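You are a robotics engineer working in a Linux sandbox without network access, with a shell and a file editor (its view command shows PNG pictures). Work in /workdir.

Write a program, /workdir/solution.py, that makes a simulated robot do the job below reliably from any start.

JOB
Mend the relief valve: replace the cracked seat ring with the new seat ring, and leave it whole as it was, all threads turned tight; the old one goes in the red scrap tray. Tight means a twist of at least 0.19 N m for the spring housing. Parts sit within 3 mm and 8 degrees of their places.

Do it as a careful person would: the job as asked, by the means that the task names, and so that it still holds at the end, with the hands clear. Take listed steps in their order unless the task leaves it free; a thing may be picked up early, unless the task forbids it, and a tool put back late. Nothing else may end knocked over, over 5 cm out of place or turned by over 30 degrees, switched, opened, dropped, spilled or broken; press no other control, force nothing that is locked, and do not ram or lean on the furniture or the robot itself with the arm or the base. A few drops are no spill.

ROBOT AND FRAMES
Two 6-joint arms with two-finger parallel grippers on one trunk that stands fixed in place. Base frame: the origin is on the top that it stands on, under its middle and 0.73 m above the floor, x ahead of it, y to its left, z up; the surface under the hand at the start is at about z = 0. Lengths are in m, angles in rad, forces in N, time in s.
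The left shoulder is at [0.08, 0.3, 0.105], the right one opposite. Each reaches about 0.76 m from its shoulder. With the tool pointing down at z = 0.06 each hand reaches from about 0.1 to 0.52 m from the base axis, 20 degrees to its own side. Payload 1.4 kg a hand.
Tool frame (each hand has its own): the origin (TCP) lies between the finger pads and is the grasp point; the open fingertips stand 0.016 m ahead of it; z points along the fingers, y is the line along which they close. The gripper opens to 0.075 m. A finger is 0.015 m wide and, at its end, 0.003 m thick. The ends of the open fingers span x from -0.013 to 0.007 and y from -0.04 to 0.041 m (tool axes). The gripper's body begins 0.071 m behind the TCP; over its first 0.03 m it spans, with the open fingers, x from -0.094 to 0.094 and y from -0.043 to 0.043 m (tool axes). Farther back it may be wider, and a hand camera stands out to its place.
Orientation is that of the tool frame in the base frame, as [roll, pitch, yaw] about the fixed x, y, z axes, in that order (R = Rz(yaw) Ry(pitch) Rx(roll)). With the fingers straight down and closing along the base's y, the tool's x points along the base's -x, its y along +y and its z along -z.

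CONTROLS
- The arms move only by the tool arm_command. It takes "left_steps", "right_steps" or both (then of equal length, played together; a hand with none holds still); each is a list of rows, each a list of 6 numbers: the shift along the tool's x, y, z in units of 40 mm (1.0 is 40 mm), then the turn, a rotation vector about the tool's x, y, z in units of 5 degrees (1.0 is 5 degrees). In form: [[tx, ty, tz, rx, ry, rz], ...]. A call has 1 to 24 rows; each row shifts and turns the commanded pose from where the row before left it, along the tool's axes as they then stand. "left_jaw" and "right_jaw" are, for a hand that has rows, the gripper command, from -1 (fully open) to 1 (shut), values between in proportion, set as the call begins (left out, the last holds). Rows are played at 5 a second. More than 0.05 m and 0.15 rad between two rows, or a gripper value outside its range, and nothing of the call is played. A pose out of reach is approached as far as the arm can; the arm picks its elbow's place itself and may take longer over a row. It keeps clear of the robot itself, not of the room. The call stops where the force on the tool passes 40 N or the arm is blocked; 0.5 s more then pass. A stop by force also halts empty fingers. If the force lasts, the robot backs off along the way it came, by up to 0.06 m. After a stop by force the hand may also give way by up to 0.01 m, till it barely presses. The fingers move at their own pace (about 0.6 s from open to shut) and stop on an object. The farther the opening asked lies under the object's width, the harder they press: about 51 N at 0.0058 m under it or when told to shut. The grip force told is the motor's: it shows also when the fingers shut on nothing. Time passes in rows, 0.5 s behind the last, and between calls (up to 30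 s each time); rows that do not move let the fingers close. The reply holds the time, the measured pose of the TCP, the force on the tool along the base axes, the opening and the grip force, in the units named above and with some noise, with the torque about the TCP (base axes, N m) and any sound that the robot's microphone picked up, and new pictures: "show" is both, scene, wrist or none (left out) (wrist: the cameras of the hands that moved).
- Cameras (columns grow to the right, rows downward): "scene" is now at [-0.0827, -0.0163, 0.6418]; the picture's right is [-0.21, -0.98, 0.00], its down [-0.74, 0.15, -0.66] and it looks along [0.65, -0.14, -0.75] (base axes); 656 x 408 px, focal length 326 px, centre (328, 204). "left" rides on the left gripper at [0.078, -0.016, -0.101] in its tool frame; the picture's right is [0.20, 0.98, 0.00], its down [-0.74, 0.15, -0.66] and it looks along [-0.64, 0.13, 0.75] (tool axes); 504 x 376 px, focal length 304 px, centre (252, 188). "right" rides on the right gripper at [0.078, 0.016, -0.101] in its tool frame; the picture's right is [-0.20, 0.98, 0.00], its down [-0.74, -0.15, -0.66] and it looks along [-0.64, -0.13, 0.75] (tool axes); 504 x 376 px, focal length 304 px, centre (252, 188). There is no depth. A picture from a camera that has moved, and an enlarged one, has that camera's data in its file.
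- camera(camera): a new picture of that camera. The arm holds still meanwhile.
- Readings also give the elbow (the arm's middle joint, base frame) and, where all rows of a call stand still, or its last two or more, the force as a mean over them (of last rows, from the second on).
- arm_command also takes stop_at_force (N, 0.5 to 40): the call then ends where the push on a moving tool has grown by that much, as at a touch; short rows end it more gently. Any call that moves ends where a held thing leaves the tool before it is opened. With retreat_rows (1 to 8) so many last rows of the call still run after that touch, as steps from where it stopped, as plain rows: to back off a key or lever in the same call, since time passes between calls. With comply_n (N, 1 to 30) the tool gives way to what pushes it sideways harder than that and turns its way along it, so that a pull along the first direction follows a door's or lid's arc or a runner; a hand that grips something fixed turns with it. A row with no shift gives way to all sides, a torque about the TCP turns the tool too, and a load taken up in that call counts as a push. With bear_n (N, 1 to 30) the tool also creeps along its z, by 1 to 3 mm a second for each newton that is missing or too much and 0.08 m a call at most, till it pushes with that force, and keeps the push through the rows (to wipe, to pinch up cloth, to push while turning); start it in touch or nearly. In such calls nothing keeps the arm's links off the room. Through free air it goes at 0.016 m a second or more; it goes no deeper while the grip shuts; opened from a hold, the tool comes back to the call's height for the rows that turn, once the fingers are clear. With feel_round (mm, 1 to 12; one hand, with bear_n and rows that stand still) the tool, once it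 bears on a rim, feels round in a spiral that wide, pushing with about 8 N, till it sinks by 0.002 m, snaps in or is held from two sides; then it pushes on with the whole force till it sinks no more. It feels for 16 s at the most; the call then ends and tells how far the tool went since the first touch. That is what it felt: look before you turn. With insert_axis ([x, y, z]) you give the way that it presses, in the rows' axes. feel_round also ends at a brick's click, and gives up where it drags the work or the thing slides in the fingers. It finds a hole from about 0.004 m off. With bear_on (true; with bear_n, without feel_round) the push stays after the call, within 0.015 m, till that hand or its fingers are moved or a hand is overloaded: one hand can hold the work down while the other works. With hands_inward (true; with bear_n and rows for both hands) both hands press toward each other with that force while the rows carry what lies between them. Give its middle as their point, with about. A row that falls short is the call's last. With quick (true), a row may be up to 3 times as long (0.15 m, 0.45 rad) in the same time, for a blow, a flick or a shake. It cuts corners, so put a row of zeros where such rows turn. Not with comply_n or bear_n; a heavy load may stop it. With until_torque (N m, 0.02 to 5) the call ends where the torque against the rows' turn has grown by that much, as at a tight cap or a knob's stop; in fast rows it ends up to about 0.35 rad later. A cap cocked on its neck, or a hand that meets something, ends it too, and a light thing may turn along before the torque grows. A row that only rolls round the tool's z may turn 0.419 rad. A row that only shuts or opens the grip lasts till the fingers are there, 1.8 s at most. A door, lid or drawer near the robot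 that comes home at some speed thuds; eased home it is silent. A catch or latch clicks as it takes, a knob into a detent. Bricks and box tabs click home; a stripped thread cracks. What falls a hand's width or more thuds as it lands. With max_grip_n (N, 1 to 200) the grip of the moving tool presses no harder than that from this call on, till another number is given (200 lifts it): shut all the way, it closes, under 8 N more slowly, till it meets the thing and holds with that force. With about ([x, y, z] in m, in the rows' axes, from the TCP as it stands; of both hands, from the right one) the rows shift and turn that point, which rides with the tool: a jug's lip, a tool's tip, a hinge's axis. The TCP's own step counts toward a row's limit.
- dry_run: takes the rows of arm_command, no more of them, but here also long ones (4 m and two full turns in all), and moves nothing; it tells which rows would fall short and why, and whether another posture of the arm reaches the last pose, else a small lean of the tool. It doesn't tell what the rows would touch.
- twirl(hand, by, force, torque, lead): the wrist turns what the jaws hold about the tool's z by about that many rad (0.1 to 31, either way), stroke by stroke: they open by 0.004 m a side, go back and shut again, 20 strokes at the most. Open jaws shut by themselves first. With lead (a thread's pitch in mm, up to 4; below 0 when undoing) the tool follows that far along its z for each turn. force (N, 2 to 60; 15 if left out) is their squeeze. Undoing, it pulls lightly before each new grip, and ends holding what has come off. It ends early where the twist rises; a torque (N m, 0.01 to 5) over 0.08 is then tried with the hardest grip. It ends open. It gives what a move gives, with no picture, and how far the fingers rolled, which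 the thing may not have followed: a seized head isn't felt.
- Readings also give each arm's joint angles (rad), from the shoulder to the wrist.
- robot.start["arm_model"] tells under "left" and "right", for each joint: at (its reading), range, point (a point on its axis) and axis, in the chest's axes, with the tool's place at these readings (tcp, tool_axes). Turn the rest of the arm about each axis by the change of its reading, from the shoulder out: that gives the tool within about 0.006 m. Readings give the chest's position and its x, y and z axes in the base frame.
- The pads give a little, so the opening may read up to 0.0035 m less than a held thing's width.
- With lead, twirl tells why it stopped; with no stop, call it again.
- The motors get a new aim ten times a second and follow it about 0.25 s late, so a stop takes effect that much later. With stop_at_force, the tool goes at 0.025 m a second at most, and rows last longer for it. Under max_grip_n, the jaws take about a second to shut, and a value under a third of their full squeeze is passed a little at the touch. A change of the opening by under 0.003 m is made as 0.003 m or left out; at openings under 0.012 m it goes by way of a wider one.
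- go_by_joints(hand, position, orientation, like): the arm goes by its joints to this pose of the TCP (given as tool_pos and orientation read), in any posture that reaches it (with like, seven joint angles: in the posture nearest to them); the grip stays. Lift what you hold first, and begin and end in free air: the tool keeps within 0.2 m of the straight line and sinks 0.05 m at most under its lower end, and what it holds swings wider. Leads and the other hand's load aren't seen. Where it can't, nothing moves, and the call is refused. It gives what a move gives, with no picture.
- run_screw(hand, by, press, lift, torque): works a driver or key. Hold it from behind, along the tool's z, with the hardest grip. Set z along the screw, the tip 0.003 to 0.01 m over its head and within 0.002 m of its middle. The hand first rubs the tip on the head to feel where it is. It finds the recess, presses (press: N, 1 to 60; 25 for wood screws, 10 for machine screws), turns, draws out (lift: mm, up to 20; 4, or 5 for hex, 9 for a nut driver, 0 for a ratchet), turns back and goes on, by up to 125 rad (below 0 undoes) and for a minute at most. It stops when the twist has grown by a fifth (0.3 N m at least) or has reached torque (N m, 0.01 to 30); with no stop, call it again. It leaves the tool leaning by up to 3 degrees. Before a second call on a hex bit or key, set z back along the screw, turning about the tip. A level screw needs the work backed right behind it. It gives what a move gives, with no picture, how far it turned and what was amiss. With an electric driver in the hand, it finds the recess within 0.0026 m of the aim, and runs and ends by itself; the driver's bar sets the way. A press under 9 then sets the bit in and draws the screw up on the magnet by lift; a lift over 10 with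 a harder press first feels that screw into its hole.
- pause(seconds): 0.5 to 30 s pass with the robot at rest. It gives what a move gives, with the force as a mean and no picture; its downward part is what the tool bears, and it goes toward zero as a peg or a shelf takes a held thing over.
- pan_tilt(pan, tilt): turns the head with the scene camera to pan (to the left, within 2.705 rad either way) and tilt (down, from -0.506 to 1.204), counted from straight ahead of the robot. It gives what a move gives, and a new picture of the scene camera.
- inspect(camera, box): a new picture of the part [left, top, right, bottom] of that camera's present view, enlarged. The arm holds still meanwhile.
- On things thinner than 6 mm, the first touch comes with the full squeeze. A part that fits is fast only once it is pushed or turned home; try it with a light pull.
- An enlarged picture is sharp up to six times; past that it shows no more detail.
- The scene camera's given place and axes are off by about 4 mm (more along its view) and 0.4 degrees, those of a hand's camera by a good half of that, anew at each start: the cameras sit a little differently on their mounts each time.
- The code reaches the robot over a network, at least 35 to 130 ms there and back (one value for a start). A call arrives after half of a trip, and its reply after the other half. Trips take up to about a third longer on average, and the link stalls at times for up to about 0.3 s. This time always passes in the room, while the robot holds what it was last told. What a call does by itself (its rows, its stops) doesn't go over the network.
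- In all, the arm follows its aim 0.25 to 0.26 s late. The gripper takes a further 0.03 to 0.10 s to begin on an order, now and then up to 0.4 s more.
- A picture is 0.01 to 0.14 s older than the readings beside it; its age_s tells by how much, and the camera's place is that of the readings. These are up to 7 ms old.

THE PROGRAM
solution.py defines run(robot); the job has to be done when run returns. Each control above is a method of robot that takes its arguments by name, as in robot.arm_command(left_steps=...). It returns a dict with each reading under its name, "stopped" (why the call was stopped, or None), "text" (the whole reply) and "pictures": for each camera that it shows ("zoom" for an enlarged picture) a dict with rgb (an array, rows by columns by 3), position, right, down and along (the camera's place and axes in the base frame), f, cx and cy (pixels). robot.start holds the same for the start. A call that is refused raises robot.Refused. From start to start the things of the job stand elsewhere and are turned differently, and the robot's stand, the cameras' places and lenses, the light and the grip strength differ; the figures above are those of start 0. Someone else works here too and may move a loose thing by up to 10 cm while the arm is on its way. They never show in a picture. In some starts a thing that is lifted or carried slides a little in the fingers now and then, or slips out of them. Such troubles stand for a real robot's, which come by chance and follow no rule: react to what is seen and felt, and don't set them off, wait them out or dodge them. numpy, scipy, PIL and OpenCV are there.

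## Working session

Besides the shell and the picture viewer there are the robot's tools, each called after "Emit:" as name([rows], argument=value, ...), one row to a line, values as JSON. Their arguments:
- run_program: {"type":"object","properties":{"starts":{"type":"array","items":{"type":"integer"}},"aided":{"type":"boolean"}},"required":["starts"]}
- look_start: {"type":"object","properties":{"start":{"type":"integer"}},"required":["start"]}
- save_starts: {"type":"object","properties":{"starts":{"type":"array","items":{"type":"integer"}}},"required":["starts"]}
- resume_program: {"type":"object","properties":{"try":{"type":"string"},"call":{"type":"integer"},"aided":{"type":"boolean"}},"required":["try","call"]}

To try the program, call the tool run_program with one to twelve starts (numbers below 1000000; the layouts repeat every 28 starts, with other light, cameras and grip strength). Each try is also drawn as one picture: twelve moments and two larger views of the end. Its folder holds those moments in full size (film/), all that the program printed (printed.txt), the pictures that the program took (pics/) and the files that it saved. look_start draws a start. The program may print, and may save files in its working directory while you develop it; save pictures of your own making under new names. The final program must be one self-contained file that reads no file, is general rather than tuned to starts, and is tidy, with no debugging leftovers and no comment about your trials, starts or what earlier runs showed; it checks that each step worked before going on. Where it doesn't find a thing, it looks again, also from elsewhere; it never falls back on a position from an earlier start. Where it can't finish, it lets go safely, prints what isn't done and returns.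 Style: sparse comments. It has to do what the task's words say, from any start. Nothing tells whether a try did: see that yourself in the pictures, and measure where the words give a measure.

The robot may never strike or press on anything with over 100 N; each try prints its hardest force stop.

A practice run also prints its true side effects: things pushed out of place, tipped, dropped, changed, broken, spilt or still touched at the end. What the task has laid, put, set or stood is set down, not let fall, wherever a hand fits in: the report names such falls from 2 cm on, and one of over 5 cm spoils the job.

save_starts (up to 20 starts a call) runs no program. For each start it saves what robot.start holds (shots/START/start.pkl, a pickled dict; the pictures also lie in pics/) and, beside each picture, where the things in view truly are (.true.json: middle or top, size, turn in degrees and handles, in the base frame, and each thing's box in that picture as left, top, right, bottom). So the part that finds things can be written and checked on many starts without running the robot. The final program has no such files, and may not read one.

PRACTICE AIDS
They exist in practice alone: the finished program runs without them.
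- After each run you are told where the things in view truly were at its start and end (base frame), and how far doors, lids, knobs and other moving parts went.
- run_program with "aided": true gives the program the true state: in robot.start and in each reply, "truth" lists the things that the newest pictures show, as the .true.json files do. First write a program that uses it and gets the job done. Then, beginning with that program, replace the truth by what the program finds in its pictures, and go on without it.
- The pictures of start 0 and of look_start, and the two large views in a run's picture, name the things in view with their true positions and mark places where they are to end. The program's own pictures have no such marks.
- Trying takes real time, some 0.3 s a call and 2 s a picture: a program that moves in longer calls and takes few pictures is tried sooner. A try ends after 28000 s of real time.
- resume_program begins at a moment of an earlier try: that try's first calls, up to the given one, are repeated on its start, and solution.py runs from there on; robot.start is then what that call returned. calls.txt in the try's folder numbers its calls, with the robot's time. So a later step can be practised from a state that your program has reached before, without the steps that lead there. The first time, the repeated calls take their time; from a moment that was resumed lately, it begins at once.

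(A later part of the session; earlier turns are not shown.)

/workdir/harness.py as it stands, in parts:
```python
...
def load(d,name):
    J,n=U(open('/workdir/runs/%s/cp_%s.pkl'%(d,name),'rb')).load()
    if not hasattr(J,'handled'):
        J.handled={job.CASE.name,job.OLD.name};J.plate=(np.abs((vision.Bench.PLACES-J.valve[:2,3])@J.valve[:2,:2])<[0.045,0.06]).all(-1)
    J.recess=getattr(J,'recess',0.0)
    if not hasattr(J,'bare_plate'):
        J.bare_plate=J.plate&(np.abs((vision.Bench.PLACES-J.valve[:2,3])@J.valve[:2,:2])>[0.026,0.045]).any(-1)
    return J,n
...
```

View /workdir/tmp/m.png

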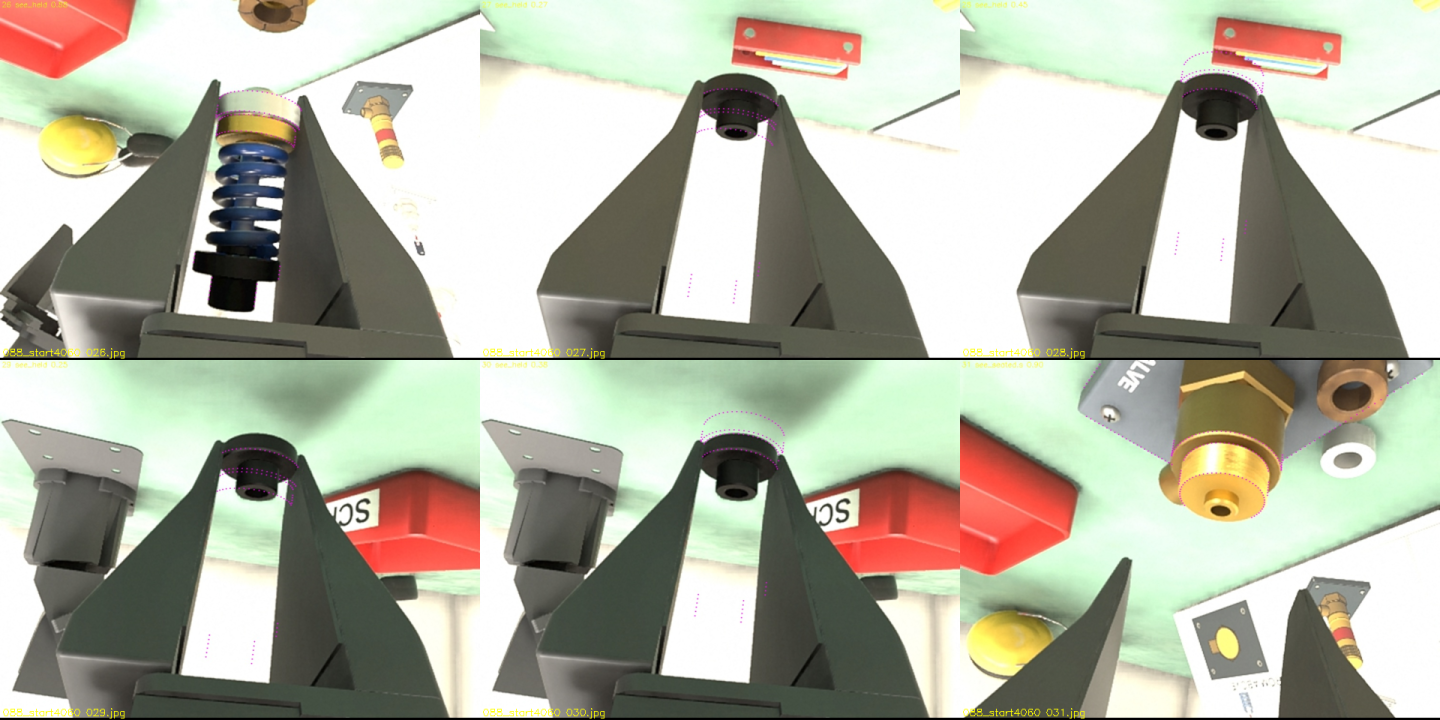

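```bash
cd /workdir && python - <<'E'
import pickle,numpy as np,glob
lo={};ev=[]
for f in sorted(glob.glob('runs/0[4-9]*/mot.pkl')):
    try: M=pickle.load(open(f,'rb'))
    except Exception: continue
    last={}
    for m in M:
        if 'grip' not in m: continue
        h=m['h'];p=last.get(h)
        op=m['op']*1e3
        if p is not None and m['free'] is not None and p['grip']>8 and p['op']>0.02:
            k='case' if p['op']>0.035 else 'small'
            lo.setdefault(k,[]).append(m['grip'])
            if m['grip']<8 and op>20: ev.append((f[5:-8],m['n'],round(p['op']*1e3,1),round(op,1),m['grip']))
        last[h]=m
for k,v in lo.items(): print(k,len(v),np.percentile(v,[0.1,0.3,0.5,1,2,5,50]))
print(ev)
E
```

```text
case 10152 [ 0.   0.   0.   0.   0.   0.  31.3]
small 6597 [ 0.   0.   0.   0.   0.1 14.  15. ]
[('040_start1', 35, 43.3, 75.0, 0.2), ('040_start1', 41, 43.3, 75.0, 0.0), ('040_start1', 47, 43.3, 75.0, 0.0), ('040_start1', 53, 43.3, 75.0, 0.0), ('040_start1', 59, 43.3, 75.0, 0.0), ('040_start1', 65, 43.3, 75.0, 0.0), ('040_start1', 71, 43.3, 75.0, 0.0), ('040_start1', 77, 43.3, 75.0, 0.1), ('040_start1', 82, 43.8, 74.8, 0.1), ('040_start1', 100, 43.8, 74.6, 0.2), ('040_start1', 124, 27.1, 32.1, 0.0), ('040_start3', 33, 43.3, 75.1, 0.0), ('040_start3', 39, 43.7, 75.1, 0.0), ('040_start3', 45, 43.7, 74.4, 0.1), ('040_start3', 51, 43.7, 75.1, 0.0), ('040_start3', 57, 43.7, 74.7, 0.0), ('040_start3', 63, 43.7, 74.7, 0.1), ('040_start3', 69, 43.7, 74.7, 0.1), ('040_start3', 75, 44.0, 74.7, 0.1), ('040_start3', 80, 44.0, 75.1, 0.0), ('040_start3', 98, 44.4, 75.1, 0.0), ('040_start3', 121, 27.0, 31.8, 0.1), ('040_start4', 30, 44.2, 75.0, 0.0), ('040_start4', 34, 44.8, 74.6, 0.0), ('040_start4', 38, 43.3, 75.0, 0.1), ('040_start4', 42, 44.5, 74.5, 0.0), ('040_start4',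 46, 44.4, 75.0, 0.0), ('040_start4', 50, 43.4, 75.0, 0.1), ('040_start4', 54, 44.8, 74.6, 0.1), ('040_start4', 58, 44.2, 75.0, 0.0), ('040_start4', 62, 43.9, 74.9, 0.0), ('040_start4', 66, 44.8, 74.8, 0.0), ('040_start4', 85, 43.4, 75.0, 0.2), ('040_start4', 103, 27.0, 32.0, 0.0), ('040_start4', 109, 26.8, 49.8, 0.0), ('040_start5', 30, 44.6, 74.7, 0.0), ('040_start5', 34, 44.6, 74.5, 0.1), ('040_start5', 39, 44.4, 75.0, 0.1), ('040_start5', 43, 44.2, 75.0, 0.0), ('040_start5', 47, 43.7, 74.7, 0.0), ('040_start5', 51, 43.5, 75.0, 0.0), ('040_start5', 55, 43.5, 75.0, 0.0), ('040_start5', 59, 43.5, 75.0, 0.0), ('040_start5', 63, 43.5, 74.5, 0.1), ('040_start5', 67, 43.7, 74.5, 0.0), ('040_start5', 71, 43.7, 74.5, 0.0), ('040_start5', 91, 44.2, 75.0, 0.0), ('040_start6', 31, 43.3, 74.9, 0.1), ('040_start6', 37, 43.7, 74.5, 0.1), ('040_start6', 43, 43.7, 74.9, 0.1), ('040_start6', 49, 43.7, 74.9, 0.2), ('040_start6', 55, 44.1, 74.9, 0.1), ('040_start6', 61, 44.5, 74.9, 0.0), ('040_start6', 68, 44.5, 74.5, 0.0), ('040_start6', 74, 44.8, 74.9, 0.0), ('040_start6', 79, 44.8, 74.9, 0.0), ('040_start6', 99, 44.5, 74.5, 0.0), ('040_start6', 119, 27.0, 31.9, 0.0), ('040_start6', 128, 25.1, 50.2, 0.2), ('040_start7', 35, 43.3, 74.9, 0.1), ('040_start7', 41, 43.3, 74.9, 0.1), ('040_start7', 47, 43.3, 74.9, 0.0), ('040_start7', 53, 43.3, 74.9, 0.1), ('040_start7', 59, 43.3, 74.9, 0.1), ('040_start7', 65, 43.3, 74.9, 0.1), ('040_start7', 71, 43.3, 74.9, 0.0), ('040_start7', 77, 43.3, 74.9, 0.0), ('040_start7', 82, 43.3, 74.9, 0.0), ('040_start7', 100, 43.3, 74.9, 0.0), ('040_start7', 124, 27.0, 31.9, 0.0), ('040_start7', 133, 25.1, 50.2, 0.1), ('040_start7', 149, 24.3, 50.2, 0.1), ('040_start7', 167, 23.9, 50.2, 0.0), ('040_start7', 187, 23.9, 50.2, 0.1), ('040_start7', 207, 23.9, 50.2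, 0.0), ('040_start7', 226, 23.9, 50.2, 0.1), ('040_start7', 242, 24.3, 50.2, 0.1), ('040_start7', 263, 23.9, 50.2, 0.0), ('040_start7', 283, 24.3, 50.2, 0.1), ('040_start8', 30, 43.8, 74.8, 0.1), ('040_start8', 34, 44.2, 75.0, 0.1), ('040_start8', 38, 44.7, 74.6, 0.0), ('040_start8', 42, 44.7, 74.8, 0.1), ('040_start8', 46, 43.3, 75.0, 0.1), ('040_start8', 50, 43.4, 75.0, 0.0), ('040_start8', 54, 43.8, 74.8, 0.1), ('040_start8', 58, 44.2, 75.0, 0.1), ('040_start8', 65, 44.7, 74.8, 0.0), ('040_start8', 86, 43.3, 75.0, 0.0), ('040_start9', 30, 44.5, 75.0, 0.1), ('040_start9', 34, 43.7, 74.8, 0.1), ('040_start9', 38, 44.8, 74.8, 0.0), ('040_start9', 42, 43.4, 75.0, 0.1), ('040_start9', 46, 44.8, 74.8, 0.0), ('040_start9', 50, 43.7, 74.5, 0.1), ('040_start9', 54, 44.5, 74.5, 0.0), ('040_start9', 58, 44.0, 75.0, 0.0), ('040_start9', 62, 44.5, 75.0, 0.0), ('040_start9', 66, 44.5, 75.0, 0.0), ('040_start9', 86, 43.4, 75.0, 0.1), ('040_start9', 113, 26.9, 31.9, 0.0), ('040_start9', 140, 23.8, 49.8, 0.0), ('040_start9', 161, 23.8, 49.8, 0.1), ('040_start9', 179, 23.8, 49.8, 0.1), ('040_start9', 197, 23.8, 49.8, 0.0), ('040_start9', 214, 23.8, 49.8, 0.1), ('040_start9', 234, 23.5, 49.6, 0.0), ('040_start9', 253, 23.5, 49.6, 0.1), ('040_start9', 276, 23.5, 49.6, 0.1), ('041_start0', 34, 44.4, 75.1, 0.1), ('041_start0', 38, 43.2, 75.1, 0.0), ('041_start0', 42, 44.7, 74.5, 0.1), ('041_start0', 46, 44.4, 75.1, 0.0), ('041_start0', 50, 43.2, 75.1, 0.2), ('041_start0', 54, 44.7, 74.5, 0.1), ('041_start0', 58, 44.4, 74.5, 0.1), ('041_start0', 62, 43.2, 75.1, 0.0), ('041_start0', 66, 44.4, 74.5, 0.1), ('041_start0', 70, 44.7, 74.5, 0.0), ('041_start0', 89, 43.5, 75.1, 0.1), ('041_start0', 144, 23.8, 28.7, 0.0), ('041_start0', 182, 23.8, 41.8, 0.1), ('041_start0', 221, 23.5, 28.7, 0.0), ('041_start0',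 319, 23.5, 41.5, 0.0), ('041_start1', 35, 43.3, 75.0, 0.0), ('041_start1', 41, 43.3, 75.0, 0.0), ('041_start1', 47, 43.3, 75.0, 0.1), ('041_start1', 53, 43.3, 75.0, 0.0), ('041_start1', 59, 43.3, 75.0, 0.0), ('041_start1', 65, 43.3, 75.0, 0.1), ('041_start1', 71, 43.3, 75.0, 0.0), ('041_start1', 77, 43.3, 75.0, 0.1), ('041_start1', 82, 43.8, 74.8, 0.1), ('041_start1', 100, 43.6, 74.6, 0.0), ('041_start1', 141, 24.0, 28.8, 0.1), ('041_start1', 175, 24.0, 41.8, 0.1), ('041_start1', 202, 24.2, 29.3, 0.1), ('041_start1', 251, 24.2, 42.2, 0.0), ('041_start10', 30, 44.8, 74.5, 0.1), ('041_start10', 34, 43.4, 74.9, 0.1), ('041_start10', 38, 44.4, 74.9, 0.0), ('041_start10', 42, 44.8, 74.5, 0.0), ('041_start10', 46, 43.4, 74.9, 0.1), ('041_start10', 50, 44.4, 74.9, 0.1), ('041_start10', 54, 44.8, 74.5, 0.1), ('041_start10', 58, 43.4, 74.9, 0.1), ('041_start10', 62, 44.4, 74.9, 0.1), ('041_start10', 66, 44.8, 74.5, 0.1), ('041_start10', 86, 44.1, 74.9, 0.1), ('041_start10', 123, 23.4, 28.7, 0.0), ('041_start10', 153, 23.8, 41.6, 0.0), ('041_start10', 183, 23.8, 28.7, 0.0), ('041_start10', 230, 23.8, 41.6, 0.2), ('041_start11', 45, 44.4, 74.9, 0.0), ('041_start11', 49, 44.2, 74.9, 0.1), ('041_start11', 53, 44.2, 74.9, 0.0), ('041_start11', 57, 44.4, 74.9, 0.0), ('041_start11', 61, 43.7, 74.6, 0.1), ('041_start11', 65, 44.6, 74.6, 0.0), ('041_start11', 69, 43.2, 74.9, 0.0), ('041_start11', 73, 44.6, 74.6, 0.1), ('041_start11', 77, 43.2, 74.9, 0.0), ('041_start11', 81, 44.6, 74.6, 0.1), ('041_start11', 101, 43.2, 74.9, 0.1), ('041_start11', 141, 23.8, 28.8, 0.0), ('041_start11', 180, 24.0, 42.0, 0.1), ('041_start11', 207, 24.0, 28.8, 0.1), ('041_start11', 248, 23.8, 41.8, 0.0), ('041_start12', 33, 44.4, 74.6, 0.1), ('041_start12', 37, 43.3, 75.0, 0.1), ('041_start12', 41, 44.7, 74.8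, 0.1), ('041_start12', 45, 43.3, 75.0, 0.0), ('041_start12', 49, 44.7, 74.8, 0.1), ('041_start12', 53, 43.8, 74.8, 0.1), ('041_start12', 57, 44.4, 75.0, 0.0), ('041_start12', 61, 44.2, 75.0, 0.0), ('041_start12', 65, 44.0, 75.0, 0.1), ('041_start12', 69, 44.7, 74.6, 0.2), ('041_start12', 76, 43.6, 27.1, 0.0), ('041_start12', 105, 43.3, 75.0, 0.0), ('041_start12', 147, 23.8, 28.8, 0.1), ('041_start12', 176, 23.8, 41.8, 0.1), ('041_start12', 198, 24.2, 29.3, 0.1), ('041_start12', 262, 24.0, 41.8, 0.1), ('041_start13', 30, 44.2, 74.9, 0.1), ('041_start13', 34, 44.7, 74.6, 0.1), ('041_start13', 38, 43.4, 74.9, 0.1), ('041_start13', 42, 44.5, 74.9, 0.1), ('041_start13', 46, 44.5, 74.6, 0.2), ('041_start13', 50, 43.4, 74.9, 0.1), ('041_start13', 54, 44.5, 74.6, 0.1), ('041_start13', 58, 44.5, 74.9, 0.0), ('041_start13', 62, 43.4, 74.9, 0.0), ('041_start13', 66, 44.7, 74.6, 0.0), ('041_start13', 85, 43.4, 74.9, 0.2), ('041_start13', 123, 23.7, 28.6, 0.1), ('041_start13', 160, 23.9, 41.9, 0.0), ('041_start13', 190, 23.7, 28.6, 0.1), ('041_start13', 243, 23.7, 41.6, 0.0), ('041_start2', 30, 44.9, 74.9, 0.0), ('041_start2', 34, 44.5, 74.5, 0.1), ('041_start2', 38, 44.1, 74.9, 0.1), ('041_start2', 42, 43.3, 74.9, 0.1), ('041_start2', 46, 43.7, 74.5, 0.0), ('041_start2', 50, 44.1, 74.9, 0.0), ('041_start2', 54, 44.5, 74.9, 0.0), ('041_start2', 58, 44.5, 74.5, 0.0), ('041_start2', 62, 44.9, 74.9, 0.0), ('041_start2', 66, 44.9, 74.9, 0.1), ('041_start2', 85, 44.9, 74.9, 0.0), ('041_start2', 130, 23.8, 28.5, 0.0), ('041_start2', 213, 23.8, 28.9, 0.1), ('041_start2', 283, 23.8, 41.7, 0.0), ('041_start3', 35, 43.3, 75.1, 0.1), ('041_start3', 41, 43.3, 75.1, 0.1), ('041_start3', 47, 43.3, 75.1, 0.1), ('041_start3', 53, 43.7, 74.4, 0.1), ('041_start3', 59, 43.7, 74.7, 0.1), ('041_start3',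 65, 43.7, 74.7, 0.1), ('041_start3', 71, 43.7, 74.7, 0.1), ('041_start3', 77, 44.0, 74.7, 0.0), ('041_start3', 82, 44.0, 75.1, 0.0), ('041_start3', 100, 44.4, 75.1, 0.0), ('041_start3', 115, 31.8, 50.0, 0.0), ('041_start3', 120, 32.6, 50.3, 0.1), ('041_start3', 125, 32.6, 49.6, 0.1), ('041_start3', 164, 24.1, 29.2, 0.1), ('041_start3', 211, 23.7, 41.8, 0.0), ('041_start3', 233, 24.1, 29.2, 0.0), ('041_start3', 283, 24.1, 42.2, 0.1), ('047_start29', 35, 43.2, 74.9, 0.0), ('047_start29', 41, 43.2, 74.9, 0.0), ('047_start29', 48, 43.2, 74.9, 0.0), ('047_start29', 54, 43.2, 74.9, 0.1), ('047_start29', 60, 43.2, 74.9, 0.0), ('047_start29', 66, 43.2, 74.9, 0.1), ('047_start29', 73, 43.2, 74.9, 0.0), ('047_start29', 79, 43.2, 74.9, 0.1), ('047_start29', 84, 43.6, 74.9, 0.1), ('047_start29', 102, 43.6, 74.6, 0.1), ('047_start29', 125, 27.1, 32.0, 0.1), ('047_start33', 30, 44.7, 74.7, 0.1), ('047_start33', 34, 44.7, 74.7, 0.0), ('047_start33', 38, 44.5, 74.5, 0.1), ('047_start33', 42, 44.5, 74.5, 0.1), ('047_start33', 46, 44.2, 75.0, 0.0), ('047_start33', 50, 44.1, 75.0, 0.0), ('047_start33', 54, 43.9, 74.8, 0.0), ('047_start33', 58, 43.5, 74.5, 0.0), ('047_start33', 62, 43.3, 75.0, 0.1), ('047_start33', 66, 43.3, 75.0, 0.1), ('047_start33', 70, 43.5, 74.5, 0.0), ('047_start33', 91, 43.9, 75.0, 0.0), ('047_start33', 113, 27.0, 31.9, 0.0), ('047_start33', 119, 24.8, 49.8, 0.1), ('047_start34', 31, 44.6, 75.0, 0.0), ('047_start34', 37, 44.6, 74.7, 0.0), ('047_start34', 43, 44.6, 74.7, 0.1), ('047_start34', 49, 44.6, 74.4, 0.1), ('047_start34', 55, 44.3, 75.0, 0.1), ('047_start34', 61, 43.4, 75.0, 0.0), ('047_start34', 67, 43.4, 75.0, 0.0), ('047_start34', 73, 43.7, 74.7, 0.0), ('047_start34', 78, 44.3, 75.0, 0.0), ('047_start34', 96, 44.3, 75.0, 0.1), ('047_start34', 122, 27.0, 31.9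, 0.0), ('047_start36', 30, 44.2, 74.9, 0.1), ('047_start36', 34, 44.7, 74.6, 0.1), ('047_start36', 38, 44.2, 74.9, 0.0), ('047_start36', 42, 43.4, 74.9, 0.1), ('047_start36', 46, 44.2, 74.9, 0.1), ('047_start36', 50, 44.7, 74.6, 0.1), ('047_start36', 54, 43.4, 74.9, 0.0), ('047_start36', 58, 44.2, 74.9, 0.0), ('047_start36', 62, 44.7, 74.6, 0.1), ('047_start36', 80, 44.2, 74.9, 0.1), ('047_start36', 100, 26.8, 32.0, 0.0), ('047_start36', 106, 25.0, 49.9, 0.1), ('047_start36', 133, 21.6, 49.7, 0.1), ('047_start38', 30, 44.6, 74.7, 0.1), ('047_start38', 34, 43.4, 75.0, 0.0), ('047_start38', 38, 44.3, 75.0, 0.1), ('047_start38', 42, 44.6, 74.7, 0.0), ('047_start38', 46, 43.4, 75.0, 0.0), ('047_start38', 50, 44.6, 75.0, 0.0), ('047_start38', 54, 44.6, 74.7, 0.0), ('047_start38', 58, 43.4, 75.0, 0.1), ('047_start38', 62, 44.3, 75.0, 0.1), ('047_start38', 66, 44.6, 74.7, 0.0), ('047_start38', 86, 44.0, 75.0, 0.2), ('047_start38', 130, 23.9, 28.8, 0.0), ('047_start38', 169, 23.6, 41.5, 0.1), ('047_start38', 199, 24.2, 29.1, 0.1), ('047_start38', 418, 23.6, 42.5, 0.0), ('047_start38', 431, 27.0, 50.2, 0.0), ('047_start39', 30, 44.8, 74.4, 0.2), ('047_start39', 34, 43.2, 75.2, 0.0), ('047_start39', 38, 44.8, 74.8, 0.0), ('047_start39', 42, 43.2, 75.2, 0.1), ('047_start39', 46, 44.8, 74.8, 0.1), ('047_start39', 50, 43.6, 74.4, 0.1), ('047_start39', 54, 44.8, 74.4, 0.1), ('047_start39', 58, 44.0, 74.8, 0.0), ('047_start39', 62, 44.4, 75.2, 0.1), ('047_start39', 66, 44.4, 75.2, 0.0), ('047_start39', 84, 43.2, 75.2, 0.2), ('047_start39', 130, 23.6, 28.8, 0.0), ('047_start39', 172, 23.6, 41.6, 0.1), ('047_start39', 205, 23.6, 28.8, 0.0), ('047_start39', 256, 24.0, 42.4, 0.0), ('047_start40', 33, 44.3, 75.0, 0.0), ('047_start40', 37, 44.3, 75.0, 0.1), ('047_start40', 41, 44.0, 75.0, 0.0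), ('047_start40', 45, 44.6, 74.6, 0.0), ('047_start40', 49, 43.4, 75.0, 0.0), ('047_start40', 53, 44.6, 74.7, 0.1), ('047_start40', 57, 43.4, 75.0, 0.1), ('047_start40', 61, 44.6, 74.7, 0.0), ('047_start40', 65, 43.4, 75.0, 0.1), ('047_start40', 69, 44.6, 74.7, 0.0), ('047_start40', 89, 43.4, 75.0, 0.1), ('047_start40', 133, 23.8, 28.8, 0.2), ('047_start40', 234, 23.7, 28.6, 0.0), ('047_start40', 303, 24.2, 42.1, 0.1), ('047_start41', 30, 43.9, 74.9, 0.1), ('047_start41', 34, 44.6, 74.6, 0.0), ('047_start41', 38, 43.2, 74.9, 0.1), ('047_start41', 42, 44.6, 74.9, 0.0), ('047_start41', 46, 44.6, 74.9, 0.0), ('047_start41', 50, 43.2, 74.9, 0.1), ('047_start41', 54, 44.6, 74.6, 0.2), ('047_start41', 58, 44.6, 74.9, 0.0), ('047_start41', 62, 43.2, 74.9, 0.1), ('047_start41', 66, 44.6, 74.6, 0.0), ('047_start41', 85, 43.6, 74.9, 0.1), ('047_start41', 107, 27.1, 32.0, 0.1), ('047_start56', 33, 44.2, 75.0, 0.1), ('047_start56', 37, 44.0, 75.0, 0.0), ('047_start56', 41, 44.7, 74.7, 0.0), ('047_start56', 45, 43.2, 75.0, 0.1), ('047_start56', 49, 44.7, 74.7, 0.1), ('047_start56', 53, 43.5, 75.0, 0.2), ('047_start56', 57, 44.7, 74.7, 0.1), ('047_start56', 61, 43.7, 74.7, 0.1), ('047_start56', 65, 44.5, 75.0, 0.2), ('047_start56', 69, 44.2, 75.0, 0.0), ('047_start56', 87, 43.5, 75.0, 0.1), ('047_start56', 111, 27.0, 32.0, 0.0), ('047_start58', 30, 44.6, 74.7, 0.0), ('047_start58', 34, 43.7, 74.7, 0.0), ('047_start58', 38, 43.4, 75.0, 0.1), ('047_start58', 42, 44.3, 75.0, 0.0), ('047_start58', 46, 44.6, 74.7, 0.2), ('047_start58', 50, 44.6, 74.7, 0.1), ('047_start58', 55, 43.4, 75.0, 0.1), ('047_start58', 59, 44.3, 75.0, 0.0), ('047_start58', 63, 44.6, 74.7, 0.1), ('047_start58', 67, 44.6, 74.7, 0.0), ('047_start58', 87, 44.6, 75.0, 0.0), ('047_start58', 110, 27.0, 31.9, 0.1), ('047_start58',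 116, 24.5, 50.5, 0.0), ('052_start203', 340, 44.9, 74.9, 0.1), ('052_start203', 350, 44.5, 74.9, 0.1), ('052_start203', 360, 43.7, 74.5, 0.1), ('052_start203', 370, 43.7, 74.9, 0.1), ('052_start203', 380, 43.3, 74.9, 0.0), ('052_start203', 390, 43.3, 74.9, 0.1), ('052_start203', 400, 43.3, 74.9, 0.0), ('052_start203', 409, 43.3, 74.9, 0.0), ('052_start203', 417, 43.7, 74.9, 0.1), ('052_start203', 425, 43.3, 74.9, 0.0), ('059_start255', 98, 44.6, 28.8, 0.1), ('065_start3024', 88, 44.7, 45.5, 0.1), ('071_start3500', 33, 44.4, 74.9, 0.1), ('071_start3500', 37, 43.4, 74.9, 0.0), ('071_start3500', 41, 44.8, 74.5, 0.0), ('071_start3500', 45, 43.4, 74.5, 0.0), ('071_start3500', 49, 44.4, 74.5, 0.1), ('071_start3500', 53, 44.1, 74.9, 0.1), ('071_start3500', 57, 44.4, 74.9, 0.1), ('071_start3500', 61, 44.4, 74.9, 0.1), ('071_start3500', 65, 43.4, 74.9, 0.2), ('071_start3500', 69, 44.8, 74.5, 0.0), ('071_start3500', 73, 43.7, 74.5, 0.1), ('071_start3500', 77, 44.8, 74.5, 0.0), ('071_start3500', 91, 44.4, 49.3, 0.1), ('071_start3500', 145, 43.4, 74.9, 0.0), ('071_start3500', 177, 43.4, 74.9, 0.0), ('071_start3501', 33, 43.2, 74.9, 0.0), ('071_start3501', 39, 43.6, 74.9, 0.1), ('071_start3501', 45, 43.6, 74.9, 0.1), ('071_start3501', 51, 43.2, 74.9, 0.0), ('071_start3501', 57, 43< truncated 21003 characters >4.4, 0.0), ('075_start3514', 46, 43.2, 75.2, 0.1), ('075_start3514', 50, 44.0, 74.8, 0.1), ('075_start3514', 54, 44.4, 75.2, 0.1), ('075_start3514', 58, 44.8, 74.8, 0.1), ('075_start3514', 62, 44.4, 74.4, 0.1), ('075_start3514', 66, 43.2, 75.2, 0.0), ('075_start3514', 70, 44.0, 74.8, 0.0), ('075_start3514', 84, 44.8, 49.6, 0.1), ('075_start3514', 139, 43.2, 60.4, 0.1), ('075_start3514', 168, 43.2, 75.2, 0.1), ('075_start3514', 218, 23.6, 41.6, 0.0), ('075_start3514', 268, 24.0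, 42.0, 0.0), ('075_start3514', 292, 26.8, 50.0, 0.0), ('075_start3514', 361, 43.2, 75.2, 0.0), ('075_start3514', 372, 43.2, 75.2, 0.1), ('075_start3514', 376, 44.0, 74.8, 0.0), ('075_start3514', 380, 44.4, 75.2, 0.1), ('075_start3514', 385, 44.8, 74.8, 0.1), ('075_start3514', 389, 44.8, 74.8, 0.1), ('075_start3514', 393, 43.6, 75.2, 0.1), ('075_start3514', 397, 43.6, 74.8, 0.1), ('075_start3514', 401, 44.4, 75.2, 0.0), ('075_start3514', 406, 43.2, 75.2, 0.2), ('075_start3514', 414, 44.4, 75.2, 0.1), ('075_start3514', 418, 43.6, 74.4, 0.1), ('075_start3515', 31, 43.7, 74.9, 0.0), ('075_start3515', 35, 44.4, 74.9, 0.1), ('075_start3515', 39, 44.8, 74.5, 0.1), ('075_start3515', 43, 44.4, 74.5, 0.0), ('075_start3515', 47, 43.4, 74.9, 0.0), ('075_start3515', 51, 43.4, 74.5, 0.1), ('075_start3515', 55, 44.1, 74.9, 0.1), ('075_start3515', 59, 44.4, 74.5, 0.0), ('075_start3515', 63, 44.8, 74.5, 0.1), ('075_start3515', 67, 44.4, 74.9, 0.2), ('075_start3515', 71, 43.7, 74.5, 0.0), ('075_start3515', 84, 44.8, 49.7, 0.1), ('075_start3515', 117, 44.8, 74.5, 0.1), ('075_start3515', 170, 23.8, 41.6, 0.1), ('075_start3515', 224, 24.1, 42.0, 0.0), ('075_start3515', 255, 26.9, 50.0, 0.0), ('075_start3515', 315, 44.8, 74.5, 0.0), ('075_start3515', 326, 43.4, 74.9, 0.0), ('075_start3515', 330, 43.7, 74.9, 0.1), ('075_start3515', 334, 44.4, 74.9, 0.2), ('075_start3515', 338, 44.8, 74.9, 0.1), ('075_start3515', 342, 44.8, 74.5, 0.2), ('075_start3515', 346, 43.4, 74.9, 0.0), ('075_start3515', 350, 44.1, 74.9, 0.0), ('075_start3515', 354, 44.4, 74.5, 0.0), ('075_start3515', 358, 44.8, 74.9, 0.1), ('075_start3515', 362, 43.4, 74.9, 0.0), ('075_start3515', 366, 44.4, 74.9, 0.3), ('075_start3516', 30, 43.3, 74.9, 0.1), ('075_start3516', 34, 43.3, 74.9, 0.1), ('075_start3516', 38, 43.3, 74.9, 0.0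), ('075_start3516', 43, 43.3, 74.9, 0.0), ('075_start3516', 47, 43.3, 74.9, 0.0), ('075_start3516', 52, 43.3, 74.9, 0.1), ('075_start3516', 56, 43.3, 74.9, 0.0), ('075_start3516', 60, 43.3, 74.9, 0.0), ('075_start3516', 64, 43.3, 74.9, 0.0), ('075_start3516', 69, 43.3, 74.9, 0.0), ('075_start3516', 73, 43.3, 74.9, 0.0), ('075_start3516', 77, 43.7, 74.5, 0.0), ('075_start3516', 81, 43.7, 74.5, 0.1), ('075_start3516', 95, 44.9, 49.5, 0.2), ('076_start3517', 32, 43.2, 75.2, 0.0), ('076_start3517', 38, 43.2, 75.2, 0.0), ('076_start3517', 44, 43.2, 75.2, 0.0), ('076_start3517', 50, 43.6, 74.4, 0.1), ('076_start3517', 56, 43.6, 74.8, 0.1), ('076_start3517', 62, 43.6, 74.8, 0.1), ('076_start3517', 68, 44.0, 75.2, 0.0), ('076_start3517', 74, 44.0, 75.2, 0.1), ('076_start3517', 80, 44.4, 74.4, 0.1), ('076_start3517', 85, 44.8, 74.8, 0.0), ('076_start3517', 104, 43.6, 74.4, 0.1), ('076_start3517', 152, 24.0, 42.0, 0.1), ('076_start3517', 176, 24.0, 28.8, 0.0), ('076_start3517', 225, 24.0, 42.0, 0.0), ('076_start3517', 260, 26.8, 50.0, 0.0), ('076_start3517', 283, 43.6, 48.8, 0.4), ('076_start3517', 289, 43.2, 75.2, 0.0), ('076_start3517', 356, 43.2, 75.2, 0.1), ('076_start3517', 368, 44.0, 75.2, 0.1), ('076_start3517', 374, 43.2, 75.2, 0.0), ('076_start3517', 380, 43.2, 75.2, 0.1), ('076_start3517', 386, 43.2, 75.2, 0.0), ('076_start3517', 392, 43.2, 75.2, 0.0), ('076_start3517', 398, 43.2, 75.2, 0.1), ('076_start3517', 404, 43.2, 75.2, 0.0), ('076_start3517', 409, 43.2, 75.2, 0.0), ('076_start3517', 413, 43.2, 75.2, 0.0), ('076_start3517', 418, 43.2, 75.2, 0.2), ('076_start3518', 30, 43.5, 74.7, 0.0), ('076_start3518', 34, 44.3, 75.0, 0.1), ('076_start3518', 38, 44.6, 74.7, 0.1), ('076_start3518', 42, 43.3, 75.0, 0.0), ('076_start3518', 46, 44.5, 75.0, 0.0), ('076_start3518', 50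, 44.5, 74.5, 0.0), ('076_start3518', 54, 43.3, 75.0, 0.0), ('076_start3518', 58, 44.6, 74.5, 0.0), ('076_start3518', 62, 44.5, 75.0, 0.2), ('076_start3518', 66, 43.3, 75.0, 0.0), ('076_start3518', 70, 44.6, 74.7, 0.0), ('076_start3518', 74, 44.3, 75.0, 0.1), ('076_start3518', 92, 44.5, 74.5, 0.1), ('076_start3518', 135, 23.8, 28.9, 0.0), ('076_start3518', 219, 27.4, 42.4, 0.1), ('076_start3518', 279, 27.2, 50.0, 0.1), ('076_start3519', 30, 44.6, 74.6, 0.1), ('076_start3519', 34, 43.2, 74.9, 0.2), ('076_start3519', 38, 44.6, 74.6, 0.0), ('076_start3519', 42, 44.6, 74.9, 0.2), ('076_start3519', 46, 43.6, 74.9, 0.0), ('076_start3519', 50, 44.6, 74.6, 0.1), ('076_start3519', 54, 44.6, 74.9, 0.1), ('076_start3519', 58, 43.6, 74.9, 0.1), ('076_start3519', 62, 44.6, 74.6, 0.0), ('076_start3519', 66, 44.6, 74.9, 0.0), ('076_start3519', 70, 43.6, 74.9, 0.1), ('076_start3519', 74, 44.6, 74.6, 0.0), ('076_start3519', 92, 44.6, 74.6, 0.0), ('076_start3519', 137, 23.8, 41.9, 0.1), ('076_start3519', 164, 23.8, 28.7, 0.1), ('076_start3519', 240, 23.4, 41.6, 0.0), ('076_start3519', 291, 24.1, 42.2, 0.1), ('076_start3519', 314, 27.1, 49.8, 0.0), ('076_start3519', 340, 44.6, 49.8, 0.0), ('076_start3519', 396, 44.9, 59.7, 0.2), ('076_start3519', 454, 44.6, 74.6, 0.0), ('076_start3519', 465, 44.6, 74.6, 0.1), ('076_start3519', 469, 44.6, 74.6, 0.0), ('076_start3519', 473, 43.6, 74.9, 0.0), ('076_start3519', 477, 44.6, 74.9, 0.1), ('076_start3519', 481, 44.9, 74.9, 0.0), ('076_start3519', 485, 43.6, 74.6, 0.1), ('076_start3519', 490, 44.6, 74.9, 0.1), ('076_start3519', 494, 44.9, 74.9, 0.0), ('076_start3519', 498, 43.9, 74.9, 0.0), ('076_start3519', 502, 43.2, 74.9, 0.1), ('076_start3519', 506, 43.2, 74.9, 0.2), ('076_start3520', 30, 43.3, 74.9, 0.2), ('076_start3520', 34, 43.3, 74.5, 0.0),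 ('076_start3520', 38, 44.1, 74.9, 0.0), ('076_start3520', 42, 44.5, 74.9, 0.0), ('076_start3520', 46, 44.8, 74.9, 0.1), ('076_start3520', 50, 44.8, 74.9, 0.1), ('076_start3520', 54, 44.1, 74.9, 0.0), ('076_start3520', 58, 43.3, 74.9, 0.1), ('076_start3520', 62, 43.7, 74.5, 0.0), ('076_start3520', 66, 44.1, 74.9, 0.1), ('076_start3520', 70, 44.5, 74.9, 0.1), ('076_start3520', 74, 44.5, 74.5, 0.1), ('076_start3520', 78, 44.8, 74.9, 0.0), ('076_start3520', 97, 43.7, 74.9, 0.0), ('076_start3520', 140, 23.6, 28.5, 0.0), ('076_start3520', 169, 23.9, 41.8, 0.0), ('076_start3520', 193, 23.6, 28.9, 0.1), ('076_start3520', 258, 23.6, 41.8, 0.0), ('076_start3520', 311, 23.9, 41.8, 0.1), ('076_start3520', 365, 23.9, 41.8, 0.1), ('076_start3520', 418, 23.6, 41.4, 0.0), ('076_start3520', 468, 24.3, 42.2, 0.0), ('076_start3520', 491, 27.0, 49.8, 0.2), ('076_start3520', 575, 43.3, 74.9, 0.0), ('076_start3520', 586, 44.8, 74.9, 0.0), ('076_start3520', 590, 43.3, 74.9, 0.0), ('076_start3520', 594, 44.1, 74.9, 0.0), ('076_start3520', 598, 44.5, 74.9, 0.1), ('076_start3520', 603, 44.8, 74.9, 0.0), ('076_start3520', 607, 44.8, 74.9, 0.1), ('076_start3520', 611, 44.5, 74.9, 0.1), ('076_start3520', 615, 43.3, 74.9, 0.1), ('076_start3520', 619, 44.1, 74.9, 0.0), ('076_start3520', 623, 44.8, 74.9, 0.1), ('076_start3520', 627, 43.3, 74.9, 0.1), ('076_start3520', 631, 43.3, 74.9, 0.0), ('076_start3521', 33, 44.7, 74.5, 0.1), ('076_start3521', 37, 44.1, 75.1, 0.1), ('076_start3521', 41, 43.5, 75.1, 0.0), ('076_start3521', 45, 43.2, 75.1, 0.1), ('076_start3521', 49, 43.2, 75.1, 0.1), ('076_start3521', 53, 43.2, 75.1, 0.1), ('076_start3521', 57, 43.2, 75.1, 0.0), ('076_start3521', 61, 43.2, 75.1, 0.0), ('076_start3521', 65, 43.5, 75.1, 0.1), ('076_start3521', 69, 43.5, 75.1, 0.0), ('076_start3521',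 73, 43.8, 74.8, 0.1), ('076_start3521', 77, 44.1, 75.1, 0.1), ('076_start3521', 97, 44.7, 74.8, 0.0), ('076_start3521', 139, 23.8, 29.0, 0.1), ('076_start3521', 179, 38.6, 41.8, 0.3), ('076_start3521', 217, 35.7, 41.8, 0.2), ('076_start3521', 293, 36.8, 41.8, 0.4), ('076_start3521', 331, 21.7, 41.8, 0.1), ('076_start3521', 357, 35.4, 42.3, 0.1), ('076_start3521', 382, 35.4, 42.3, 0.0), ('076_start3521', 407, 36.0, 42.0, 0.0), ('076_start3521', 420, 27.0, 49.9, 0.2), ('076_start3522', 31, 43.7, 74.7, 0.1), ('076_start3522', 35, 44.3, 75.0, 0.1), ('076_start3522', 39, 44.6, 74.7, 0.0), ('076_start3522', 43, 44.6, 74.7, 0.1), ('076_start3522', 47, 44.3, 75.0, 0.1), ('076_start3522', 51, 43.4, 75.0, 0.1), ('076_start3522', 57, 43.7, 74.7, 0.0), ('076_start3522', 61, 44.3, 75.0, 0.0), ('076_start3522', 65, 44.6, 74.7, 0.0), ('076_start3522', 69, 44.6, 74.7, 0.1), ('076_start3522', 73, 44.3, 75.0, 0.0), ('076_start3522', 91, 44.6, 75.0, 0.0), ('076_start3522', 139, 23.6, 41.5, 0.0), ('076_start3522', 164, 24.2, 29.1, 0.1), ('076_start3522', 229, 23.9, 41.8, 0.0), ('076_start3522', 249, 27.0, 49.9, 0.1), ('076_start3522', 273, 44.6, 49.6, 0.1), ('076_start3522', 348, 43.7, 74.7, 0.0), ('076_start3522', 359, 43.4, 75.0, 0.0), ('076_start3522', 363, 44.0, 75.0, 0.0), ('076_start3522', 367, 44.6, 74.7, 0.1), ('076_start3522', 371, 45.0, 74.7, 0.0), ('076_start3522', 375, 44.3, 75.0, 0.0), ('076_start3522', 380, 43.4, 75.0, 0.1), ('076_start3522', 384, 44.0, 75.0, 0.1), ('076_start3522', 388, 44.6, 74.7, 0.2), ('076_start3522', 392, 45.0, 74.7, 0.1), ('076_start3522', 396, 43.4, 75.0, 0.0), ('076_start3522', 400, 44.6, 74.4, 0.0), ('076_start3523', 30, 44.7, 74.7, 0.0), ('076_start3523', 34, 44.7, 74.7, 0.1), ('076_start3523', 38, 44.5, 74.5, 0.1), ('076_start3523', 42, 44.5, 75.0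, 0.0), ('076_start3523', 46, 44.2, 75.0, 0.0), ('076_start3523', 50, 43.5, 74.5, 0.1), ('076_start3523', 54, 43.2, 75.0, 0.1), ('076_start3523', 58, 43.2, 75.0, 0.0), ('076_start3523', 62, 43.5, 75.0, 0.0), ('076_start3523', 66, 43.2, 75.0, 0.0), ('076_start3523', 70, 43.5, 75.0, 0.1), ('076_start3523', 74, 43.5, 75.0, 0.0), ('076_start3523', 92, 44.5, 75.0, 0.1), ('076_start3523', 117, 25.0, 50.0, 0.0), ('076_start3524', 30, 44.7, 74.8, 0.1), ('076_start3524', 34, 44.5, 74.5, 0.0), ('076_start3524', 38, 44.3, 75.0, 0.1), ('076_start3524', 42, 44.1, 75.0, 0.0), ('076_start3524', 46, 43.5, 74.5, 0.1), ('076_start3524', 50, 43.3, 75.0, 0.1), ('076_start3524', 54, 43.5, 75.0, 0.0), ('076_start3524', 58, 43.3, 75.0, 0.1), ('076_start3524', 62, 43.5, 75.0, 0.0), ('076_start3524', 66, 43.5, 75.0, 0.1), ('076_start3524', 70, 43.7, 74.8, 0.1), ('076_start3524', 74, 43.9, 75.0, 0.1), ('076_start3524', 92, 44.5, 74.5, 0.1), ('076_start3524', 146, 23.7, 41.8, 0.0), ('076_start3524', 182, 24.1, 42.2, 0.0), ('076_start3524', 229, 27.1, 50.0, 0.1), ('076_start3524', 255, 44.5, 49.6, 0.0), ('076_start3525', 34, 43.2, 75.1, 0.1), ('076_start3525', 41, 43.5, 75.1, 0.0), ('076_start3525', 47, 43.2, 75.1, 0.0), ('076_start3525', 53, 43.5, 75.1, 0.1), ('076_start3525', 59, 43.2, 75.1, 0.0), ('076_start3525', 65, 43.5, 75.1, 0.1), ('076_start3525', 71, 43.2, 75.1, 0.1), ('076_start3525', 77, 43.5, 75.1, 0.1), ('076_start3525', 83, 43.2, 75.1, 0.1), ('076_start3525', 88, 43.5, 75.1, 0.1), ('076_start3525', 106, 44.7, 74.5, 0.0), ('076_start3525', 153, 24.1, 29.0, 0.1), ('076_start3525', 189, 24.1, 42.3, 0.0), ('076_start3525', 224, 24.1, 29.3, 0.1), ('076_start3525', 263, 27.0, 49.9, 0.0), ('076_start3526', 33, 44.6, 74.6, 0.1), ('076_start3526', 37, 43.4, 74.9, 0.0), ('076_start3526', 41, 44.6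, 74.6, 0.1), ('076_start3526', 45, 43.4, 74.4, 0.1), ('076_start3526', 49, 44.6, 74.6, 0.1), ('076_start3526', 53, 43.7, 74.9, 0.0), ('076_start3526', 57, 44.4, 74.9, 0.1), ('076_start3526', 61, 44.4, 74.9, 0.1), ('076_start3526', 65, 44.2, 74.9, 0.1), ('076_start3526', 69, 44.6, 74.6, 0.1), ('076_start3526', 75, 43.7, 74.6, 0.0), ('076_start3526', 79, 44.6, 74.6, 0.1), ('076_start3526', 97, 44.6, 74.6, 0.0), ('076_start3526', 137, 23.8, 28.8, 0.1), ('076_start3526', 158, 29.5, 42.5, 0.0), ('076_start3526', 174, 23.5, 41.5, 0.0), ('076_start3526', 199, 24.0, 29.0, 0.1), ('076_start3526', 250, 23.8, 41.8, 0.0), ('076_start3526', 291, 26.9, 49.9, 0.2), ('076_start3526', 349, 44.6, 74.6, 0.1), ('076_start3526', 360, 44.2, 74.9, 0.2), ('076_start3526', 364, 44.4, 74.9, 0.1), ('076_start3526', 368, 44.6, 74.6, 0.1), ('076_start3526', 372, 43.4, 74.9, 0.1), ('076_start3526', 376, 44.9, 74.9, 0.1), ('076_start3526', 380, 44.2, 74.9, 0.0), ('076_start3526', 384, 43.7, 74.9, 0.0), ('076_start3526', 388, 44.9, 74.9, 0.0), ('076_start3526', 392, 43.4, 74.9, 0.1), ('076_start3526', 396, 43.2, 74.9, 0.3), ('076_start3526', 400, 44.6, 74.6, 0.1), ('076_start3527', 33, 43.3, 74.9, 0.1), ('076_start3527', 39, 43.3, 74.9, 0.0), ('076_start3527', 45, 43.3, 74.9, 0.0), ('076_start3527', 51, 43.3, 74.9, 0.1), ('076_start3527', 57, 43.3, 74.9, 0.0), ('076_start3527', 63, 43.3, 74.9, 0.0), ('076_start3527', 69, 43.3, 74.9, 0.1), ('076_start3527', 75, 43.3, 74.9, 0.2), ('076_start3527', 81, 43.3, 74.9, 0.0), ('076_start3527', 86, 43.3, 74.9, 0.0), ('076_start3527', 104, 44.8, 74.9, 0.0), ('076_start3527', 143, 23.9, 29.3, 0.1), ('076_start3527', 182, 23.9, 41.8, 0.1), ('076_start3527', 219, 23.9, 29.3, 0.0), ('076_start3527', 268, 23.9, 41.8, 0.1), ('076_start3527', 297, 27.0, 50.2, 0.1), ('076_start3527',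 353, 44.8, 74.9, 0.1), ('076_start3527', 365, 44.1, 74.9, 0.1), ('076_start3527', 371, 43.3, 74.9, 0.0), ('076_start3527', 377, 43.3, 74.9, 0.0), ('076_start3527', 383, 43.3, 74.9, 0.0), ('076_start3527', 389, 43.3, 74.9, 0.0), ('076_start3527', 395, 43.3, 74.9, 0.1), ('076_start3527', 402, 43.3, 74.9, 0.2), ('076_start3527', 407, 43.3, 74.9, 0.2), ('076_start3527', 411, 43.3, 74.9, 0.0), ('076_start3527', 415, 43.3, 74.9, 0.1), ('076_start3528', 33, 44.5, 75.1, 0.0), ('076_start3528', 37, 43.7, 74.7, 0.1), ('076_start3528', 41, 44.6, 74.7, 0.0), ('076_start3528', 45, 43.4, 75.1, 0.1), ('076_start3528', 49, 44.6, 74.7, 0.0), ('076_start3528', 53, 43.6, 74.5, 0.0), ('076_start3528', 57, 44.6, 74.5, 0.0), ('076_start3528', 61, 43.9, 75.1, 0.1), ('076_start3528', 65, 44.5, 75.1, 0.1), ('076_start3528', 69, 44.5, 75.1, 0.1), ('076_start3528', 73, 44.1, 75.1, 0.0), ('076_start3528', 77, 44.6, 74.5, 0.1), ('076_start3528', 96, 44.6, 74.7, 0.1), ('076_start3528', 145, 23.8, 41.8, 0.1), ('076_start3528', 193, 24.1, 42.1, 0.0), ('076_start3528', 214, 26.8, 49.9, 0.1), ('076_start3528', 238, 44.6, 49.7, 0.0), ('076_start3528', 294, 43.4, 60.5, 0.1), ('076_start3528', 345, 43.9, 59.9, 0.2), ('076_start3528', 395, 44.1, 60.1, 0.0), ('076_start3528', 448, 44.6, 74.7, 0.2), ('076_start3528', 459, 44.5, 75.1, 0.0), ('076_start3528', 463, 43.4, 75.1, 0.2), ('076_start3528', 467, 44.8, 74.9, 0.1), ('076_start3528', 471, 43.9, 74.9, 0.1), ('076_start3528', 475, 44.6, 74.5, 0.0), ('076_start3528', 479, 44.6, 74.5, 0.2), ('076_start3528', 483, 43.4, 75.1, 0.0), ('076_start3528', 487, 44.8, 74.9, 0.1), ('076_start3528', 491, 43.9, 74.9, 0.1), ('076_start3528', 498, 44.3, 75.1, 0.1), ('076_start3528', 502, 44.8, 74.9, 0.0), ('076_start3528', 506, 43.4, 75.1, 0.1), ('076_start3528', 510, 44.5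, 75.1, 0.1), ('088_start4059', 161, 23.9, 42.2, 0.1), ('088_start4060', 119, 26.9, 28.2, 0.0)]
```

```bash
cd /workdir && python - <<'E'
import pickle,numpy as np,glob
g={'case':[],'small':[]};ev=[]
for f in sorted(glob.glob('runs/0[4-9]*/mot.pkl')):
    try: M=pickle.load(open(f,'rb'))
    except Exception: continue
    last={}
    for m in M:
        if 'grip' not in m: continue
        p=last.get(m['h']);last[m['h']]=m
        if p is not None and p['grip']>8 and p['op']>0.02 and abs(m['op']-p['op'])<0.003:
            if m['grip']<10: ev.append((f[5:-8],m['n'],round(p['op']*1e3,1),round(m['op']*1e3,1),m['grip']))
            else: g['case' if p['op']>0.035 else 'small'].append(m['grip'])
for k,v in g.items(): print(k,len(v),np.percentile(v,[0,0.1,1,50]))
print(len(ev),ev[:20])
E
grep -n "holds()" job.py vision.py | cut -c1-150
```

```text
case 8971 [10.  10.1 11.4 31.8]
small 6418 [12.5 13.5 13.8 15. ]
56 [('048_start144', 260, 44.2, 43.9, 9.3), ('048_start144', 276, 44.5, 43.5, 9.0), ('048_start145', 304, 44.2, 43.9, 9.6), ('048_start149', 300, 44.1, 43.5, 9.1), ('048_start151', 282, 44.0, 43.4, 9.9), ('051_start198', 284, 44.2, 43.9, 8.9), ('051_start199', 300, 43.7, 43.3, 9.9), ('051_start203', 344, 44.1, 43.7, 9.2), ('051_start208', 312, 43.7, 43.4, 9.6), ('053_start203', 344, 44.1, 43.7, 9.7), ('054_start203', 344, 44.1, 43.7, 9.6), ('055_start233', 353, 43.9, 43.6, 9.7), ('055_start234', 342, 43.8, 43.4, 9.2), ('057_start280', 330, 44.2, 44.2, 9.9), ('059_start255', 396, 44.3, 43.6, 9.0), ('059_start265', 304, 44.5, 43.7, 9.7), ('059_start265', 316, 44.1, 43.7, 9.8), ('059_start309', 330, 43.9, 43.8, 9.6), ('059_start309', 336, 43.7, 43.4, 9.2), ('059_start315', 326, 43.7, 43.7, 9.3)]
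job.py:291:        if hand.part and (stopped or not hand.holds()):
job.py:301:            if part is not POPPET or support > 0.65 and hand.holds() and norm(twist(before, hand.held)[:3]) < 0.005:
job.py:370:        if hand.holds() and max(abs(aside), ahead) < 0.005:
job.py:373:            if not hand.move(hand.reachable(raised(start, 0.014)), step=0.003) or not hand.holds():
job.py:379:            if hand.holds() and risen > 0.004 and steady:
job.py:384:                hand.move(raised(hand.pose, -risen if hand.holds() else start[2, 3] - hand.pose[2, 3]), step=0.003)
```

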